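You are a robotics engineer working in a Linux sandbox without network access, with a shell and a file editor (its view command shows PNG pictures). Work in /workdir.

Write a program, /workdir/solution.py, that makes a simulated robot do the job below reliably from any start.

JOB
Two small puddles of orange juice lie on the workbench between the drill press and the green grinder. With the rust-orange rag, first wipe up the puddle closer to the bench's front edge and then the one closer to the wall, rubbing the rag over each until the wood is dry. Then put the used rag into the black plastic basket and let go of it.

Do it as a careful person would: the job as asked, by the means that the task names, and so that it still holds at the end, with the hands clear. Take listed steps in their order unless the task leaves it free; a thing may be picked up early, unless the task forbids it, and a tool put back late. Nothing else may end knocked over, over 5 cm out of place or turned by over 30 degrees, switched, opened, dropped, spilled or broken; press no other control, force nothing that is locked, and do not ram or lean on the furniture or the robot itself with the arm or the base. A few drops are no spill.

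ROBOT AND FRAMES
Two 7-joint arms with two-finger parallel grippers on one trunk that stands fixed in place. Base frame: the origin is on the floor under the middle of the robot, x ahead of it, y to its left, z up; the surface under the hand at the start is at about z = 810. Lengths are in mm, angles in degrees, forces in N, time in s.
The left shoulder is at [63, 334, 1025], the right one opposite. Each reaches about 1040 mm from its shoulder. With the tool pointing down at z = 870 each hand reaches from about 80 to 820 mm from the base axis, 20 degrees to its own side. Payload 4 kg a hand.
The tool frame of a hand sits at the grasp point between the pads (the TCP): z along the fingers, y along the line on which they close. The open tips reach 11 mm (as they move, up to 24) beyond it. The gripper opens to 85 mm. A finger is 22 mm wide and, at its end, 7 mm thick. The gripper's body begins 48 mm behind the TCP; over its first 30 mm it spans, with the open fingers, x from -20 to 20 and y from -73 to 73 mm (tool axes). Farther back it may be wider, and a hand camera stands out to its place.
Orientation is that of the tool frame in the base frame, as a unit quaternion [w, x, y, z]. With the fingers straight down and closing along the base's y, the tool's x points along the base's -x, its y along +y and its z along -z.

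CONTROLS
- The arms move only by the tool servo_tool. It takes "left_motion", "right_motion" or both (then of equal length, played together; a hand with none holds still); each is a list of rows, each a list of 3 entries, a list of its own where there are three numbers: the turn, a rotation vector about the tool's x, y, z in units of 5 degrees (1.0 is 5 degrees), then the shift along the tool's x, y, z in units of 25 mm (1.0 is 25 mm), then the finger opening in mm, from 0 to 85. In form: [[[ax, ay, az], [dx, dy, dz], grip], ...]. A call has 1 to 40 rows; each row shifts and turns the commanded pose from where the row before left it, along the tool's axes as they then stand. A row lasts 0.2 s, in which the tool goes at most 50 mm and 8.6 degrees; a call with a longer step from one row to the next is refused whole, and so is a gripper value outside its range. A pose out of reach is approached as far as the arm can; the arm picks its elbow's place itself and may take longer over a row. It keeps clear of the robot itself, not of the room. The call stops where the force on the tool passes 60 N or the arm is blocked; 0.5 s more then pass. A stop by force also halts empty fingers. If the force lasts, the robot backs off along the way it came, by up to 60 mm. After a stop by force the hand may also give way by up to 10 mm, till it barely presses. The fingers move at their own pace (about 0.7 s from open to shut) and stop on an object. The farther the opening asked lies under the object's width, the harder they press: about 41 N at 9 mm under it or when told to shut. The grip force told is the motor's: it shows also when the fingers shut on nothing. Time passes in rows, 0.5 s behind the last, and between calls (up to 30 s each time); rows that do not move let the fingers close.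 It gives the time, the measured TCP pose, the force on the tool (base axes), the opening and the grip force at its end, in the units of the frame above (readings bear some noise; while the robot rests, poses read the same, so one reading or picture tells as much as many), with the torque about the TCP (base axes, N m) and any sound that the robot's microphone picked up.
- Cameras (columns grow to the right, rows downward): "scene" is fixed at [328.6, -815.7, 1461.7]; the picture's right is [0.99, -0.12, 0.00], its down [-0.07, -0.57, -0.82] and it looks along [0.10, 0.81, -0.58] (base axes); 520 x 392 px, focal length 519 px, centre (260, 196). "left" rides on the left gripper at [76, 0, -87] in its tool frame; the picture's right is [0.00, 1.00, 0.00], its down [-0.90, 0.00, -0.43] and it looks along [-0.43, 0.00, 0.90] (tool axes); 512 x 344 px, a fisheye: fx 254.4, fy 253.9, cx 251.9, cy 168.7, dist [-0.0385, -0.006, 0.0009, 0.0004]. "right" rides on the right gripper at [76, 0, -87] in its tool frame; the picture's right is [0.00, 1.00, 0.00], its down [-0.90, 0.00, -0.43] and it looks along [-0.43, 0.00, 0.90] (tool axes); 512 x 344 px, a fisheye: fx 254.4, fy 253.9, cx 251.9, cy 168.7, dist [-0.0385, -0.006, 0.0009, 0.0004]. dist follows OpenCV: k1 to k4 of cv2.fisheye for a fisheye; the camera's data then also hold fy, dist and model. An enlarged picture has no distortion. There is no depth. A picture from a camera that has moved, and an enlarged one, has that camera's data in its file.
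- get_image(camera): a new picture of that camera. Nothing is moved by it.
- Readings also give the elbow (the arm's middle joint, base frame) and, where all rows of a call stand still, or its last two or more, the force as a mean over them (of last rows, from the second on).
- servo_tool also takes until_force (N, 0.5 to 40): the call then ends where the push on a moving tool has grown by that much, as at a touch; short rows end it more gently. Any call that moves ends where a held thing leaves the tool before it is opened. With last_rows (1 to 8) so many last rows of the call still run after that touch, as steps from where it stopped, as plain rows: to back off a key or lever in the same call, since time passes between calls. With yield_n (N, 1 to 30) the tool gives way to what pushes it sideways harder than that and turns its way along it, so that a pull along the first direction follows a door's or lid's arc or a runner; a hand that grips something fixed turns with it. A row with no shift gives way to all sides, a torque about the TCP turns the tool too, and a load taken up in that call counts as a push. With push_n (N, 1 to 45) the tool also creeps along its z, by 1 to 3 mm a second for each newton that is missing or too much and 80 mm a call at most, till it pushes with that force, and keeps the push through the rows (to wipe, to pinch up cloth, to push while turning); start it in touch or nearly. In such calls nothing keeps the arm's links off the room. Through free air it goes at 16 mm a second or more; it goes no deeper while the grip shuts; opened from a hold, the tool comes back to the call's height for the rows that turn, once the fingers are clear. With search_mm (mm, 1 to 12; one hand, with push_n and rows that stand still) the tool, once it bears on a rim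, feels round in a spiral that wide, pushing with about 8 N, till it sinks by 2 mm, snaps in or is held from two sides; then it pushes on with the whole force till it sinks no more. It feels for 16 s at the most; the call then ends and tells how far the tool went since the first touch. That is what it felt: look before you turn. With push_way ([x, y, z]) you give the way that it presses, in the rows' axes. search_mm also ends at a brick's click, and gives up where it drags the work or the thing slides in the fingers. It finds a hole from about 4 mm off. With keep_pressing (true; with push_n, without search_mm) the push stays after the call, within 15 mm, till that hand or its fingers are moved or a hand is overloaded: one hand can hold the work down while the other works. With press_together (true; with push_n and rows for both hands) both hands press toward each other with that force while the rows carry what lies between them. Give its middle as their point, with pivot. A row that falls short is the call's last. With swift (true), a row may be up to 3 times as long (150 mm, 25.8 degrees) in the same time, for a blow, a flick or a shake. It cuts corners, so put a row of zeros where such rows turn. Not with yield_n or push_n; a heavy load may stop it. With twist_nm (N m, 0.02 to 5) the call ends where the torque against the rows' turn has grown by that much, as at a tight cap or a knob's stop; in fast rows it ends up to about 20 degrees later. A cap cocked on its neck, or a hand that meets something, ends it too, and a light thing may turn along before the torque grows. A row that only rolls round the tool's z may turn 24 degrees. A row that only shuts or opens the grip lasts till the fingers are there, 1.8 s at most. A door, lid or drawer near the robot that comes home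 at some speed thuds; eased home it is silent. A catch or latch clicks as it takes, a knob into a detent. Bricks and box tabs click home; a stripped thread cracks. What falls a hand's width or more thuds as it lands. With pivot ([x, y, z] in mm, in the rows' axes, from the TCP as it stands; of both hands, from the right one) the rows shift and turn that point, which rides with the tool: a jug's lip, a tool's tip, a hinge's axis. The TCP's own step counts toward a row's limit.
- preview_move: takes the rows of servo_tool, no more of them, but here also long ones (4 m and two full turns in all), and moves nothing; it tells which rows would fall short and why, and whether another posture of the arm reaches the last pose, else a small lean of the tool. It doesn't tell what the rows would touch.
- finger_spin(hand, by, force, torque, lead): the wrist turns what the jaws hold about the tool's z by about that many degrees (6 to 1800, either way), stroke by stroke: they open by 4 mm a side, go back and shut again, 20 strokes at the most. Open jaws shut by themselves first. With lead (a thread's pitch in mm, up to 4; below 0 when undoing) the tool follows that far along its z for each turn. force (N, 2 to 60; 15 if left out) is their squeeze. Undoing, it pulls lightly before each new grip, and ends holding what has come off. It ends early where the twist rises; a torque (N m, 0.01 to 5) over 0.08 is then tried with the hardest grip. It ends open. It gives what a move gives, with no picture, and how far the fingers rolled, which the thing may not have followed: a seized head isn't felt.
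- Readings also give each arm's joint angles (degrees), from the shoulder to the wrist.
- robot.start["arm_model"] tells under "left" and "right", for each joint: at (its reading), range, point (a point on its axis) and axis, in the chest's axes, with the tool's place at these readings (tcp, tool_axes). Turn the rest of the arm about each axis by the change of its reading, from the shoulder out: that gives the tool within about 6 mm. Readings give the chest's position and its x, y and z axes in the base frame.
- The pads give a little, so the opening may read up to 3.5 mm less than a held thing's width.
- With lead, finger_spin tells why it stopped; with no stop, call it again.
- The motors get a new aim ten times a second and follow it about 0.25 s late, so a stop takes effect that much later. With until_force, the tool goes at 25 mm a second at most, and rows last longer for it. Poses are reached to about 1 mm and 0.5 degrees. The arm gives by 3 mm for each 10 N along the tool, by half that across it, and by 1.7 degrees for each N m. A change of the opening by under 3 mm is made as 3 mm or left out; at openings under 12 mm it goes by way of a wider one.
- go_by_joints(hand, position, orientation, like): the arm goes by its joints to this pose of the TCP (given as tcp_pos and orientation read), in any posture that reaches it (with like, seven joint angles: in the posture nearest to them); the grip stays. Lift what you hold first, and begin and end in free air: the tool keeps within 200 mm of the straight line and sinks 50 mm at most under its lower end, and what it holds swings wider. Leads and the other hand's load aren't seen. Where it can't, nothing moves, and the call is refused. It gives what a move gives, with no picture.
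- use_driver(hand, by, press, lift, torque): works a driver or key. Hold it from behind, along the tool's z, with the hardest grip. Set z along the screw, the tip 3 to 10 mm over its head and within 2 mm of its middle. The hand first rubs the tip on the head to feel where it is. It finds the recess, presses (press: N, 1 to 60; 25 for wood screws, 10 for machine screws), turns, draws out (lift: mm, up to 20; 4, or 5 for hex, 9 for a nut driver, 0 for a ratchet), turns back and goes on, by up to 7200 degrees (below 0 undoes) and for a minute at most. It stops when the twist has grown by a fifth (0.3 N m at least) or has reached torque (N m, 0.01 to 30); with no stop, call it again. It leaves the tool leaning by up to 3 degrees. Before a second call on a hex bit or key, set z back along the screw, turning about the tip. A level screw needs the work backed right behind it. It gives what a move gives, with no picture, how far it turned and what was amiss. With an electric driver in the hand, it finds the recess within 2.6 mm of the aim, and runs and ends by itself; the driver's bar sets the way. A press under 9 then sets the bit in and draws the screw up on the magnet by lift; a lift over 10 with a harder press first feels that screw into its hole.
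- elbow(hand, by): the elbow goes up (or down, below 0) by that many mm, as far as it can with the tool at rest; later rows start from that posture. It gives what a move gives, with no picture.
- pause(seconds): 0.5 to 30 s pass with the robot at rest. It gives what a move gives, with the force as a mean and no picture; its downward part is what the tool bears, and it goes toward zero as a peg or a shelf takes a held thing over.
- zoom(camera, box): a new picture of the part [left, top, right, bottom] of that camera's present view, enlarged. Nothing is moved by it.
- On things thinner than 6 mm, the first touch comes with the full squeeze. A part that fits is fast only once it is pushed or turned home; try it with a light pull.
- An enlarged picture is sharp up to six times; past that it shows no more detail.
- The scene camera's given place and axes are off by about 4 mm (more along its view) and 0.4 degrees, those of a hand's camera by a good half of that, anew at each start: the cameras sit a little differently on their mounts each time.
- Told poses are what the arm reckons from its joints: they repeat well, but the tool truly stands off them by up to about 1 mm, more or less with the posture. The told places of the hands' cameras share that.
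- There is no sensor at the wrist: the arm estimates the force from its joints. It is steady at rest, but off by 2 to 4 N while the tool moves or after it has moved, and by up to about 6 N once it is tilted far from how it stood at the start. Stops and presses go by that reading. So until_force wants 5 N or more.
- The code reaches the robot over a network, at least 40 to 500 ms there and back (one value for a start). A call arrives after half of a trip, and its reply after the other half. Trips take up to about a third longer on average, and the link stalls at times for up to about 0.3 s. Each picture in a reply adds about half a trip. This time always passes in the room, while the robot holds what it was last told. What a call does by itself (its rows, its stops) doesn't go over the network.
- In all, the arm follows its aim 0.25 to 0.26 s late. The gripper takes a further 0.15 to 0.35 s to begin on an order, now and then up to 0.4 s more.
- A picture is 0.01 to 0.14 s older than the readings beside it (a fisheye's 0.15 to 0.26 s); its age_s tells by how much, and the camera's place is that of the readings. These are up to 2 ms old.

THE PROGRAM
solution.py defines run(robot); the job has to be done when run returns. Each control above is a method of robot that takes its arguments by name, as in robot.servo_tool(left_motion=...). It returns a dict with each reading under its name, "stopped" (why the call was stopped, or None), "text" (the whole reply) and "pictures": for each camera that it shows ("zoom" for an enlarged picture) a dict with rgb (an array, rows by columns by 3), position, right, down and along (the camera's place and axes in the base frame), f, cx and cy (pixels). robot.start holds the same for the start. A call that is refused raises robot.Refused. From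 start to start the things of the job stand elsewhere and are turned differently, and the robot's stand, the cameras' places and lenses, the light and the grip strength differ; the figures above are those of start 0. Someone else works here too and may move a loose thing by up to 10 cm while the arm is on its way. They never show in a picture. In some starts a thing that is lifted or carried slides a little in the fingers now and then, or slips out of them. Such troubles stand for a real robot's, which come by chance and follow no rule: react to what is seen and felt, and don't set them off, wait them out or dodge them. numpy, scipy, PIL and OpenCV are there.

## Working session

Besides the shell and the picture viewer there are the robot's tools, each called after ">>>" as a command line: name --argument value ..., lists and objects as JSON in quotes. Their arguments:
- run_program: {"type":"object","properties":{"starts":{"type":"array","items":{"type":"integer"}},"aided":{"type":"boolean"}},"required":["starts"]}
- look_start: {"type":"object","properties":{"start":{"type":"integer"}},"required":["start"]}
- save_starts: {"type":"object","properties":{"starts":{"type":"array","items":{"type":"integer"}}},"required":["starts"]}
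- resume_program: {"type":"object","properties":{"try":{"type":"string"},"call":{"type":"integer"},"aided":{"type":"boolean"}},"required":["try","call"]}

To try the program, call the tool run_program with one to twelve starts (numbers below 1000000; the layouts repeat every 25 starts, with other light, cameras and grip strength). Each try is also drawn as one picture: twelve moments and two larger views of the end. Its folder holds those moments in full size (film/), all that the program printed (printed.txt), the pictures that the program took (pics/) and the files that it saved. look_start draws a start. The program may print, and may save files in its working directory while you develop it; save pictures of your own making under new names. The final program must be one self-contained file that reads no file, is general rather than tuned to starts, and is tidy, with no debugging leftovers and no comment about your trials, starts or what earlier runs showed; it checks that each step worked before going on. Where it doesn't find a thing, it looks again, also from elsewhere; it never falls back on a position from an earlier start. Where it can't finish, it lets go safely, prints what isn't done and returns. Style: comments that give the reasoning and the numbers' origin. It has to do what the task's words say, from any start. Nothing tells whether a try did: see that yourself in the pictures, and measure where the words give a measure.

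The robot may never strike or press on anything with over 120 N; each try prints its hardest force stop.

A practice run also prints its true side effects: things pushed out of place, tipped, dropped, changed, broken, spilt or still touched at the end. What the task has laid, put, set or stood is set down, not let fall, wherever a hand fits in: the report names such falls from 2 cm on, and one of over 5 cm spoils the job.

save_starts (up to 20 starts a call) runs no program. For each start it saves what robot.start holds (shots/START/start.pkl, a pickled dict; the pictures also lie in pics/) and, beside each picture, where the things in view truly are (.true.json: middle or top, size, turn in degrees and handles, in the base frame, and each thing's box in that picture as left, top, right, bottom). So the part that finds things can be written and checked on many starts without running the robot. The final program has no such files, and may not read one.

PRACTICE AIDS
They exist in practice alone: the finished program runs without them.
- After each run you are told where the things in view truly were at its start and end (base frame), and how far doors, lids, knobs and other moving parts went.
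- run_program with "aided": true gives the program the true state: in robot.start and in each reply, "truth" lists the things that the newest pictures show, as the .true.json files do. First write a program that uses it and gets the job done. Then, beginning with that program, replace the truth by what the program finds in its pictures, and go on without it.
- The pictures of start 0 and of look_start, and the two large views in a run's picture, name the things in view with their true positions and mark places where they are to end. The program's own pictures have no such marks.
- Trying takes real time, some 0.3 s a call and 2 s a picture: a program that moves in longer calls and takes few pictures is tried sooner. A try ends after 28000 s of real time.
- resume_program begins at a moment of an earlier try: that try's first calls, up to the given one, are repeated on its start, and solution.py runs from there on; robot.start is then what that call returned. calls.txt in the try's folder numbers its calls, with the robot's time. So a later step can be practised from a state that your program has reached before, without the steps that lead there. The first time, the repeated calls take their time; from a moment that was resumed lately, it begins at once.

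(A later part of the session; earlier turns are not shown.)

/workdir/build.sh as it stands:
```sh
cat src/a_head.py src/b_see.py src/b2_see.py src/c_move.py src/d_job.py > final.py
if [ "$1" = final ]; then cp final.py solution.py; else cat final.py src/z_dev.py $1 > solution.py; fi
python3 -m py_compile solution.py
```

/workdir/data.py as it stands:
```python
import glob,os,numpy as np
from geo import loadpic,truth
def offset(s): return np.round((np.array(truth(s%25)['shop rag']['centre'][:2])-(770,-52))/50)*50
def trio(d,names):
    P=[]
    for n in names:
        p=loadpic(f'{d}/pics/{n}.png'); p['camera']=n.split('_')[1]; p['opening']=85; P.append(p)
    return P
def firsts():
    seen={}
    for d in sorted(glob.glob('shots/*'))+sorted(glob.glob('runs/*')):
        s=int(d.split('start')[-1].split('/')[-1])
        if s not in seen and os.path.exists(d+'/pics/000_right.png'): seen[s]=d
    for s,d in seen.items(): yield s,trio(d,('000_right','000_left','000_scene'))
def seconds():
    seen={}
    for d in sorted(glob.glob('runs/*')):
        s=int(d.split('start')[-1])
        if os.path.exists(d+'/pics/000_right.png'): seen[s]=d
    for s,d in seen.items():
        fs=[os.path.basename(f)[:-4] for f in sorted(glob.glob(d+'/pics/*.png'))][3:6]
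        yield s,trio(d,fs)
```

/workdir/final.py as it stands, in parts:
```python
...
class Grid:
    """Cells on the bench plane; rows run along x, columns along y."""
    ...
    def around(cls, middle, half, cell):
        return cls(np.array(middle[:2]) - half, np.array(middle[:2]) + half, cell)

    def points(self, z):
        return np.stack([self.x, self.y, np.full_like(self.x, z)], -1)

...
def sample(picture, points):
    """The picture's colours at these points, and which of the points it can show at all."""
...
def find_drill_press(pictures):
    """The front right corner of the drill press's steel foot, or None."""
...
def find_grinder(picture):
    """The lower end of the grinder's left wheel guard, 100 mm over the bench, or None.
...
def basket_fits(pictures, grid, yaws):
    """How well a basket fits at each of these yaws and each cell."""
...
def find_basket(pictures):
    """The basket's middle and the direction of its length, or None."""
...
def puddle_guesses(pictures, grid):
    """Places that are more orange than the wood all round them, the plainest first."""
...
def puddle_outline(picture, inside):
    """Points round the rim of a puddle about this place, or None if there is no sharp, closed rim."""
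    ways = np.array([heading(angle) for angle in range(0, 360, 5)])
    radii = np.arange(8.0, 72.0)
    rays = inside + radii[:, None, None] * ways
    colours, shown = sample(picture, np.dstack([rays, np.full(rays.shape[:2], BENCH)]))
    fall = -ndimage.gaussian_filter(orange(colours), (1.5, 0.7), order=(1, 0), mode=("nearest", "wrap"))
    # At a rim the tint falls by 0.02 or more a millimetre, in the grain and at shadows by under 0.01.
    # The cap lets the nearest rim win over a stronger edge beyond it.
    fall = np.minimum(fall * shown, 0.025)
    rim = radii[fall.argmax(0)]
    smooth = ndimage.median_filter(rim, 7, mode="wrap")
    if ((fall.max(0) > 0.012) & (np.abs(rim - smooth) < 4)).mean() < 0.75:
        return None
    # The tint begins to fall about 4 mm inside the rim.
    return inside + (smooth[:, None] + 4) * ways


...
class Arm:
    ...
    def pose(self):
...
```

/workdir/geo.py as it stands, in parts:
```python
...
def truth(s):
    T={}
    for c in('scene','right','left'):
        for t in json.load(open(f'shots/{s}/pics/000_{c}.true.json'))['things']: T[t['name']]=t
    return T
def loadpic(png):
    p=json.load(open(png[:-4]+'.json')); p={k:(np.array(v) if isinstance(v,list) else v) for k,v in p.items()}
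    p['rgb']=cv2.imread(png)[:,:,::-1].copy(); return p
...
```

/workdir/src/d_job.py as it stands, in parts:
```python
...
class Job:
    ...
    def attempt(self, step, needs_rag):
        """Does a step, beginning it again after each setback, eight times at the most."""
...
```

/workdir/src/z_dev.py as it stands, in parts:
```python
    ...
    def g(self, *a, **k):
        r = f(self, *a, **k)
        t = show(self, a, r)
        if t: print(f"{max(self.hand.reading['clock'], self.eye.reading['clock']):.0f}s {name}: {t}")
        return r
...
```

```bash
cd /workdir && cat > t_all.py <<'EOF'
exec(open('final.py').read())
from data import *
E=[(np.abs(find_drill_press(P)-offset(s)-(504,132)).max(),s) for s,P in firsts()]
print('first',len(E),sorted(E)[-3:])
for s,P in seconds():
    if s==48014: continue
    o=offset(s); T=truth(s%25)['plastic basket']; d=find_drill_press(P); g=find_grinder(P[0])
    G=Grid((150,-600),(900,350),6); f=basket_fits(P,G,range(0,180,8)).max(0); dist=np.hypot(G.x-T['centre'][0],G.y-T['centre'][1])
    b=find_basket(P)
    grid = Grid((d[0] - 260, g[1] - 40), d + (440, 40), 4); gs=puddle_guesses(P,grid)
    rank=[int(np.argmin(np.linalg.norm(gs-(o+q),axis=1))) for q in((370,70),(550,-47))]
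    print(s,'d',(d-o-(504,132)).astype(int),'g',(g-o-(517,-297)).round().astype(int),'b',(b[0]-T['centre'][:2]).astype(int),'%.2f/%.2f'%(f[dist<20].max(),f[dist>60].max()),'p',rank,len(gs))
EOF
python3 t_all.py
```

```text
first 135 [(np.float64(12.0), 22), (np.float64(12.0), 41000), (np.float64(16.0), 60004)]
2030 d [-2  0] g [-5  1] b [-2  3] 1.68/0.73 p [1, 0] 12
6138 d [ 6 -2] g [2 4] b [1 0] 1.90/0.97 p [1, 0] 14
9223 d [4 0] g [ 0 -3] b [-2 -3] 1.95/1.05 p [0, 1] 11
3058 d [ 6 -2] g [4 0] b [-1  1] 2.01/0.98 p [1, 0] 13
4085 d [ 6 -4] g [-2  4] b [-2  0] 1.83/0.98 p [1, 0] 13
5111 d [2 2] g [0 2] b [-2 -1] 1.73/0.74 p [1, 0] 14
7166 d [ 6 -4] g [1 0] b [ 0 -2] 2.07/0.90 p [1, 0] 11
20023 d [-4  0] g [-7  6] b [-4  3] 1.92/1.06 p [1, 0] 9
20980 d [ 2 -4] g [-1  5] b [-2  3] 1.55/0.66 p [1, 0] 11
21963 d [ 2 -2] g [-2  4] b [-1  0] 1.74/0.74 p [1, 0] 12
22926 d [ 6 -4] g [1 2] b [-2  2] 1.77/0.78 p [1, 0] 14
23904 d [ 0 -4] g [0 0] b [ 1 -2] 2.14/1.12 p [1, 0] 12
24884 d [-2 -2] g [-2 -2] b [-2 -2] 1.79/0.86 p [1, 0] 14
25865 d [-2 -6] g [-4  3] b [-3 -2] 1.82/0.98 p [1, 0] 13
26841 d [ 6 -4] g [ 2 -1] b [ 0 -2] 1.96/0.87 p [1, 0] 11
27819 d [6 4] g [ 4 -2] b [-5  4] 1.86/0.82 p [1, 0] 11
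28796 d [ 2 -2] g [2 0] b [ 0 -2] 2.00/0.97 p [1, 0] 14
29758 d [ 6 -2] g [3 0] b [ 1 -1] 1.91/0.95 p [1, 0] 13
30735 d [2 0] g [-3  1] b [-4  0] 2.00/1.09 p [1, 0] 16
41000 d [-8  0] g [-5  4] b [-4  2] 2.00/1.00 p [0, 1] 12
42002 d [-8 -2] g [-5  4] b [ 3 -3] 2.14/1.17 p [1, 0] 9
43003 d [0 0] g [-1  2] b [-1 -2] 1.94/1.10 p [1, 0] 13
44006 d [-4 -2] g [-5  0] b [-2 -1] 2.16/0.89 p [1, 0] 12
45007 d [4 0] g [-2 -1] b [-3 -1] 1.97/1.19 p [1, 0] 9
46011 d [-2 -6] g [-3 -4] b [-4 -3] 1.51/0.62 p [1, 0] 13
47012 d [ 2 -4] g [-1  1] b [-1 -2] 2.52/1.17 p [0, 1] 12
49017 d [ 2 -2] g [-3  2] b [-2  2] 2.05/1.06 p [0, 1] 13
50018 d [ 0 -4] g [-2  2] b [-2  1] 2.19/0.89 p [1, 0] 13
51020 d [-2 -2] g [0 6] b [0 1] 1.76/1.07 p [1, 0] 13
52022 d [6 0] g [-2  6] b [-4  4] 2.00/0.96 p [1, 0] 11
```

```bash
cd /workdir && cat > e13.py <<'EOF'

# experiment: the first fix of the drill press is wrong or missing
_fd = find_drill_press
_n = {'calls': 0}
def run(robot):
    mode = int(round(robot.start['right_tcp_pos'][0] * 10)) % 2
    def fake(p):
        _n['calls'] += 1
        r = _fd(p)
        if _n['calls'] == 1:
            r = r + (-150, -200) if r[0] > 580 else None
        print('corner', r)
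        return r
    globals()['find_drill_press'] = fake
    job = Job(robot)
    job.attempt(job.survey, False)
    print(job.eye.pose.round(), job.hand.pose.round())
EOF
sh build.sh e13.py
```

```text
(no output)
```

>>> run_program --starts '[48014,41000]'

```text
start 48014: the program ran to its end; ended at 32 s after 17 calls; force stops 0; side effects: none; picture: runs/030_start48014/film.png
truly, at the start (base frame, mm): shop rag middle [870.0, 48.0, 811.0], its own corners [[971.0, -1.0, 811.0], [969.0, -1.0, 813.0], [771.0, 4.0, 812.0], [771.0, 1.0, 811.0]], 52% lying open; plastic basket middle [415.0, -13.0, 855.0], turned -102.0 degrees; drill press guard middle [556.0, 330.0, 1300.0], turned to 85.0 degrees (shut 0.0, open 85.0); wire wheel middle [590.0, -225.0, 970.0], turned to 0.0 degrees (shut 0.0, open 360.0); drill press chuck middle [690.0, 330.0, 1207.0], turned to 0.0 degrees (shut 0.0, open 360.0); drill press quill middle [690.0, 330.0, 1307.0], slid to -0.0 (shut 0.0, open 70.0); bench grinder switch middle [500.0, -360.0, 853.0], turned to -0.0 degrees (shut 0.0, open 50.0); aluminium spacer middle [480.0, 340.0, 820.0], turned -90.0 degrees; drill press feed lever middle [740.0, 226.0, 1370.0], turned to -0.0 degrees (shut 0.0, open 120.0)
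truly, at the end (base frame, mm): shop rag middle [870.0, 48.0, 811.0], its own corners [[971.0, -1.0, 811.0], [969.0, -1.0, 813.0], [771.0, 4.0, 812.0], [771.0, 1.0, 811.0]], 52% lying open; plastic basket middle [415.0, -13.0, 855.0], turned -102.0 degrees; drill press guard middle [556.0, 330.0, 1300.0], turned to 85.0 degrees (shut 0.0, open 85.0); drill press chuck middle [690.0, 330.0, 1207.0], turned to 0.0 degrees (shut 0.0, open 360.0); drill press quill middle [690.0, 330.0, 1307.0], slid to -0.0 (shut 0.0, open 70.0); wire wheel middle [590.0, -225.0, 970.0], turned to 0.0 degrees (shut 0.0, open 360.0); aluminium spacer middle [480.0, 340.0, 820.0], turned -90.0 degrees; pine cleat middle [480.0, 450.0, 820.0], turned -90.0 degrees; drill press feed lever middle [740.0, 226.0, 1370.0], turned to -0.0 degrees (shut 0.0, open 120.0)
truly, parts that move: drill press guard turns from 0 (shut) to 85 (open) degrees: 85 at the start, 85 to 85 on the way, 85 at the end; wire wheel turns from 0 (shut) to 360 (open) degrees: 0 at the start, 0 to 0 on the way, 0 at the end; drill press chuck turns from 0 (shut) to 360 (open) degrees: 0 at the start, 0 to 0 on the way, 0 at the end; drill press quill slides from 0 (shut) to 70 (open) mm: -0 at the start, -0 to -0 on the way, -0 at the end; bench grinder switch turns from 0 (shut) to 50 (open) degrees: -0 at the start, -0 to -0 on the way, -0 at the end; drill press feed lever turns from 0 (shut) to 120 (open) degrees: -0 at the start, -0 to -0 on the way, -0 at the end
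corner [450  32]
corner [608 228]
Again: the drill press isn't where it first seemed
corner [604 228]
basket ([416, -16], 78)
28s survey: d[604, 228] g[614, -195] p[[470, 156], [651, 50]]
[ 356.  350. 1168.  500.   23.  -23.] [ 420.   29. 1167.  180.   17.   -0.]

start 41000: the program ran to its end; ended at 15 s after 14 calls; force stops 0; side effects: none; picture: runs/030_start41000/film.png
truly, at the start (base frame, mm): shop rag middle [770.0, -52.0, 811.0], its own corners [[871.0, -101.0, 811.0], [869.0, -101.0, 813.0], [671.0, -96.0, 812.0], [671.0, -99.0, 811.0]], 52% lying open; plastic basket middle [388.0, -218.0, 855.0], turned -103.0 degrees; wire wheel middle [490.0, -325.0, 970.0], turned to 0.0 degrees (shut 0.0, open 360.0); drill press chuck middle [590.0, 230.0, 1207.0], turned to 0.0 degrees (shut 0.0, open 360.0); drill press quill middle [590.0, 230.0, 1307.0], slid to -0.0 (shut 0.0, open 70.0); drill press feed lever middle [640.0, 126.0, 1370.0], turned to -0.0 degrees (shut 0.0, open 120.0); aluminium spacer middle [380.0, 240.0, 820.0], turned -90.0 degrees; bench grinder switch middle [400.0, -460.0, 853.0], turned to -0.0 degrees (shut 0.0, open 50.0); pine cleat middle [380.0, 350.0, 820.0], turned -90.0 degrees; angle bracket middle [702.0, -250.0, 835.0], turned -90.0 degrees
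truly, at the end (base frame, mm): shop rag middle [770.0, -52.0, 811.0], its own corners [[871.0, -101.0, 811.0], [869.0, -101.0, 813.0], [671.0, -96.0, 812.0], [671.0, -99.0, 811.0]], 52% lying open; plastic basket middle [388.0, -218.0, 855.0], turned -103.0 degrees; drill press guard middle [456.0, 230.0, 1300.0], turned to 85.0 degrees (shut 0.0, open 85.0); drill press chuck middle [590.0, 230.0, 1207.0], turned to 0.0 degrees (shut 0.0, open 360.0); wire wheel middle [490.0, -325.0, 970.0], turned to 0.0 degrees (shut 0.0, open 360.0); aluminium spacer middle [380.0, 240.0, 820.0], turned -90.0 degrees; drill press quill middle [590.0, 230.0, 1307.0], slid to -0.0 (shut 0.0, open 70.0); pine cleat middle [380.0, 350.0, 820.0], turned -90.0 degrees; drill press feed lever middle [640.0, 126.0, 1370.0], turned to -0.0 degrees (shut 0.0, open 120.0)
truly, parts that move: wire wheel turns from 0 (shut) to 360 (open) degrees: 0 at the start, 0 to 0 on the way, 0 at the end; drill press chuck turns from 0 (shut) to 360 (open) degrees: 0 at the start, 0 to 0 on the way, 0 at the end; drill press quill slides from 0 (shut) to 70 (open) mm: -0 at the start, -0 to -0 on the way, -0 at the end; drill press feed lever turns from 0 (shut) to 120 (open) degrees: -0 at the start, -0 to -0 on the way, -0 at the end; bench grinder switch turns from 0 (shut) to 50 (open) degrees: -0 at the start, -0 to -0 on the way, -0 at the end; drill press guard turns from 0 (shut) to 85 (open) degrees: 85 at the start, 85 to 85 on the way, 85 at the end
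corner None
corner [492 132]
corner [500 132]
basket ([386, -218], 78)
13s survey: d[500, 132] g[514, -294] p[[371, 68], [547, -46]]
[ 241.  252. 1169.  500.   23.  -23.] [ 306.  -70. 1169.  180.   16.   -0.]
```

```bash
cd /workdir && cat > t_o.py <<'EOF'
import sys
exec(open('final.py').read())
from data import *
tiles=[]
for run in sys.argv[1:]:
    s=int(run.split('start')[1]); o=offset(s)
    fs=sorted(glob.glob(f'runs/{run}/pics/*.png')); z=[i for i,f in enumerate(fs) if f.endswith('zoom.png')][0]
    P=trio('runs/'+run,[os.path.basename(f)[:-4] for f in fs[z-3:z]])
    d=find_drill_press(P); g=find_grinder(P[0]); gs=puddle_guesses(P,Grid((d[0] - 260, g[1] - 40), d + (440, 40), 4))
    for k in range(4):
        p=loadpic(fs[z+k]); p['camera']=('right','left')[k%2]; p['opening']=85
        out=puddle_outline(p,gs[k//2]); G=Grid.around(gs[k//2],85,.8); c,_=sample(p,G.points(810)); im=c[...,::-1].astype(np.uint8).copy()
        if out is not None: cv2.polylines(im,[((out-G.low)/G.cell)[:,::-1].astype(np.int32)],True,(0,255,0),1)
        tiles.append(im[::-1,::-1][:212,:212]); print(run,k,(gs[k//2]-o).round(),None if out is None else ((out.min(0)+out.max(0))/2-o).round())
cv2.imwrite('view/z.png',np.vstack([np.hstack(tiles[i:i+4]) for i in range(0,len(tiles),4)]))
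EOF
python3 t_o.py 030_start48014 025_start52022
```

```text
030_start48014 0 [552. -55.] [546. -47.]
030_start48014 1 [552. -55.] [556. -51.]
030_start48014 2 [868. 109.] None
030_start48014 3 [868. 109.] None
025_start52022 0 [558. -35.] [549. -43.]
025_start52022 1 [558. -35.] [549. -46.]
025_start52022 2 [362.  65.] [370.  67.]
025_start52022 3 [362.  65.] [369.  64.]
```

View /workdir/view/z.png

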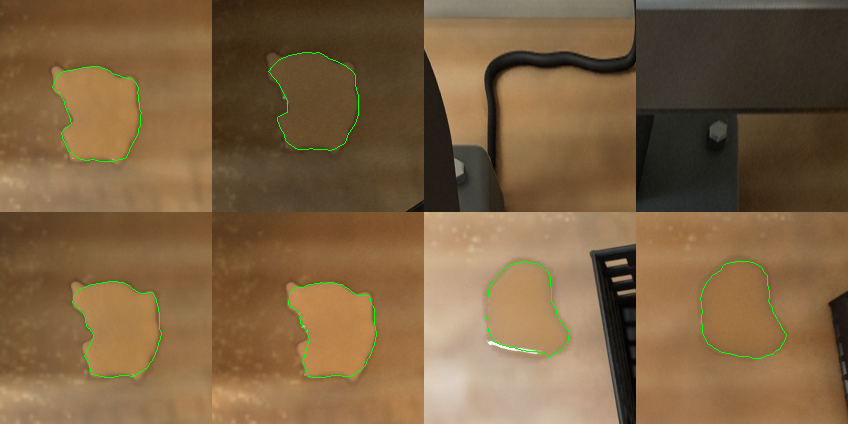

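```bash
cd /workdir && cat > t_o.py <<'EOF'
import sys
exec(open('final.py').read())
from data import *
tiles=[]
for run in sys.argv[1:]:
    s=int(run.split('start')[1]); o=offset(s)
    fs=sorted(glob.glob(f'runs/{run}/pics/*.png')); z=[i for i,f in enumerate(fs) if f.endswith('zoom.png')][0]
    P=trio('runs/'+run,[os.path.basename(f)[:-4] for f in fs[z-3:z]])
    d=find_drill_press(P); g=find_grinder(P[0]); grid=Grid((d[0] - 260, g[1] - 40), d + (440, 40), 4); gs=puddle_guesses(P,grid)
    print((gs-o).round().astype(int).tolist(), len(fs)-z)
    for k in range(len(fs)-z-2,len(fs)-z):
        p=loadpic(fs[z+k]); p['camera']=('right','left')[k%2]; p['opening']=85
        out=puddle_outline(p,gs[k//2]); G=Grid.around(gs[k//2],85,.8); c,_=sample(p,G.points(810)); im=c[...,::-1].astype(np.uint8).copy()
        if out is not None: cv2.polylines(im,[((out-G.low)/G.cell)[:,::-1].astype(np.int32)],True,(0,255,0),1)
        tiles.append(cv2.resize(im[::-1,::-1],(344,344))); print(run,k,(gs[k//2]-o).round(),None if out is None else ((out.min(0)+out.max(0))/2-o).round())
    tiles+= [p['rgb'][:344,:,::-1] for p in P[:2]]
cv2.imwrite('view/z.png',np.hstack(tiles))
EOF
python3 t_o.py 030_start48014
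```

```text
[[552, -55], [868, 109], [368, 65], [748, -127], [796, 37], [860, -179], [880, -11], [496, -287], [504, 41]] 6
030_start48014 4 [368.  65.] [368.  49.]
030_start48014 5 [368.  65.] [373.  63.]
```

View /workdir/view/z.png

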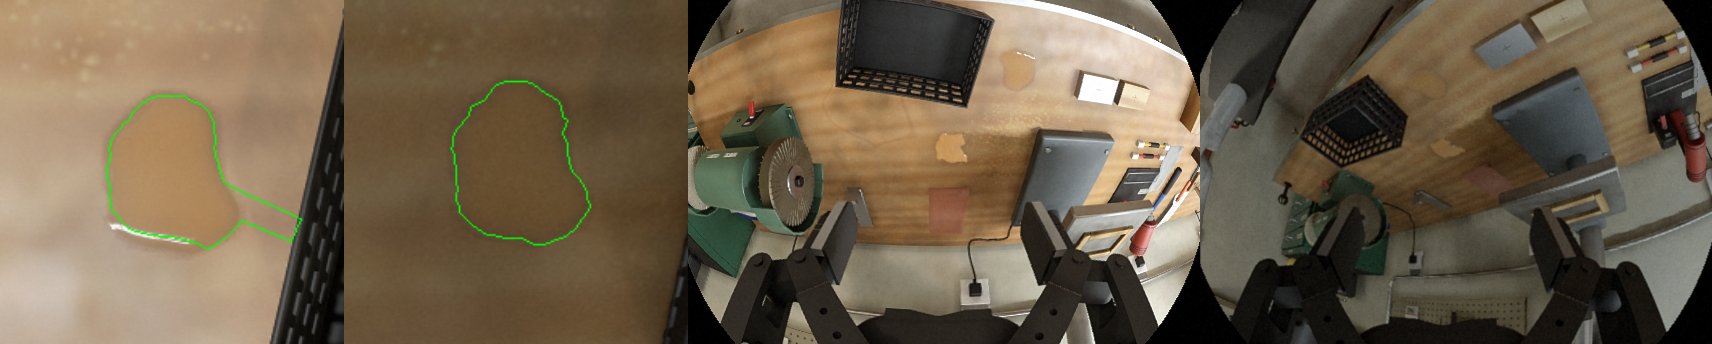

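```bash
cd /workdir && cp final.py old_final.py && python3 - <<'EOF'
p='src/b2_see.py'; s=open(p).read()
old='''    # At a rim the tint falls by 0.02'''
new='''    # The edge of a black thing, under half as bright as the puddle, is no rim.
    shown &= ndimage.minimum_filter1d(colours[..., 1], 11, axis=0) > 0.5 * colours[0, :, 1].mean()
    # At a rim the tint falls by 0.02'''
s=s.replace(old,new); open(p,'w').write(s)
EOF
sh build.sh; awk 'length>108' final.py; cat > t_o2.py <<'EOF'
import sys
O={}; exec(open('old_final.py').read(),O)
exec(open('final.py').read())
from data import *
n=0
for run in sorted(glob.glob('runs/02[0345]_*')+glob.glob('runs/030*')):
    s=int(run.split('start')[1]); o=offset(s)
    if run.endswith('025_start48014'): continue
    fs=sorted(glob.glob(f'{run}/pics/*.png')); z=[i for i,f in enumerate(fs) if f.endswith('zoom.png')][0]
    P=trio(run,[os.path.basename(f)[:-4] for f in fs[z-3:z]])
    d=find_drill_press(P); g=find_grinder(P[0]); gs=puddle_guesses(P,Grid((d[0] - 260, g[1] - 40), d + (440, 40), 4))
    k=0
    while z+k<len(fs) and fs[z+k].endswith('zoom.png'):
        p=loadpic(fs[z+k]); p['camera']=('right','left')[k%2]; p['opening']=85
        a,b=O['puddle_outline'](p,gs[k//2]),puddle_outline(p,gs[k//2]); n+=1
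        f=lambda u:None if u is None else (((u.min(0)+u.max(0))/2-o).round().tolist(),np.ptp(u,axis=0).round().tolist())
        if a is None or b is None or np.abs(a-b).max()>3 or np.ptp(b,axis=0).max()>88: print(run,k,f(a),f(b))
        k+=1
print(n)
EOF
python3 t_o2.py
```

```text
runs/025_start47012 0 ([370.0, 61.0], [78.0, 72.0]) ([370.0, 63.0], [78.0, 69.0])
runs/030_start48014 2 None None
runs/030_start48014 3 None None
runs/030_start48014 4 ([368.0, 49.0], [76.0, 96.0]) ([368.0, 63.0], [76.0, 68.0])
126
```

```bash
cd /workdir && sh build.sh final && md5sum solution.py && diff sol_v24.py solution.py | grep '^>' | head -70; python3 -m pyflakes solution.py 2>&1 | head; grep -nE "open\(|pickle|truth|start [0-9]" solution.py
```

```text
dcb026eb09274ddbc65562e70fb35284  solution.py
>     wood 0.1..0.35, 0.1..0.6; rag 0.35..0.6, 0.2..0.5; black plastic within 0.07 of zero; the drill
>     press's steel likewise, or bluer. That steel is at least half as bright as the wood.
>             "steel": shown & ~leafy & (warm < 0.08) & (yellow < 0.09) & (green > 0.4 * level),
>     grid, local = Grid((300, -300), (900, 550), 4), Grid.around((2, 2), 202, 4)
>     votes = footprint(pictures, grid, "steel", (BENCH + 3, BENCH + 30))
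>     # The two edges that meet there tell the place: 40 mm of steel inside, 40 mm of wood outside.
>     # A square of steel, the foot's 200 mm wide, has to lie behind them: the basket's floor may
>     # shine just as grey, but is smaller.
>     edges, square = fit(votes, np.sign(depth) * (np.abs(depth) < 40)), fit(votes, depth > 0)
>     fits = np.sqrt(np.maximum(edges, 0) * np.maximum(square, 0))
>     # Over 1 takes more than one perfect view.
>     return grid.places(fits == fits.max())[0] if fits.max() > 1 else None
>     # The edge of a black thing, under half as bright as the puddle, is no rim.
>     shown &= ndimage.minimum_filter1d(colours[..., 1], 11, axis=0) > 0.5 * colours[0, :, 1].mean()
> def find_juice(picture, outline, earlier):
>     the grain and most shadows are blurred. `earlier` is a picture from before the last rub.
>     steps, old_steps = tint_steps(picture, grid), tint_steps(earlier, grid)
>     # The basket's lattice casts a shadow as sharp as a faint film, but a rub leaves a shadow as it
>     # was. So a step counts only if it has grown, or where a puddle's rim, 0.02 or more, ran before.
>     old_steps = cv2.dilate(old_steps, grid.disc(2))
>     edges &= (steps > 1.3 * old_steps) | grid.morph(old_steps > 0.015, cv2.MORPH_DILATE, 10)
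>         self.outline = outline
>         self.picture = picture   # the last close-up of it
>         self.wet = outline       # the places that still need rubbing
>         self.yaws = []           # of the hand, in the rubs so far
>     def first_look(self):
>         """Finds the drill press, which overhangs the bench, before any hand goes near it."""
>     def survey(self):
>         """Finds the machines, the basket and the puddles, and posts the left camera."""
>         if self.drill_press is None:
>             self.first_look()
> 
>             corner = find_drill_press(pictures)
>             if corner is None:
>                 continue
>             # Each look is good to 20 mm. If two differ by more, both cameras stand in the wrong place.
>             shift, self.drill_press = np.linalg.norm(corner - self.drill_press), corner
>             if shift > 40:
>                 raise Setback("the drill press isn't where it first seemed")
>             self.grinder = find_grinder(pictures[0])
>             if self.grinder is None:
>             self.basket, self.puddles = find_basket(pictures), self.find_puddles(pictures)
>                 puddle.picture = picture
python3.13: No module named pyflakes
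```

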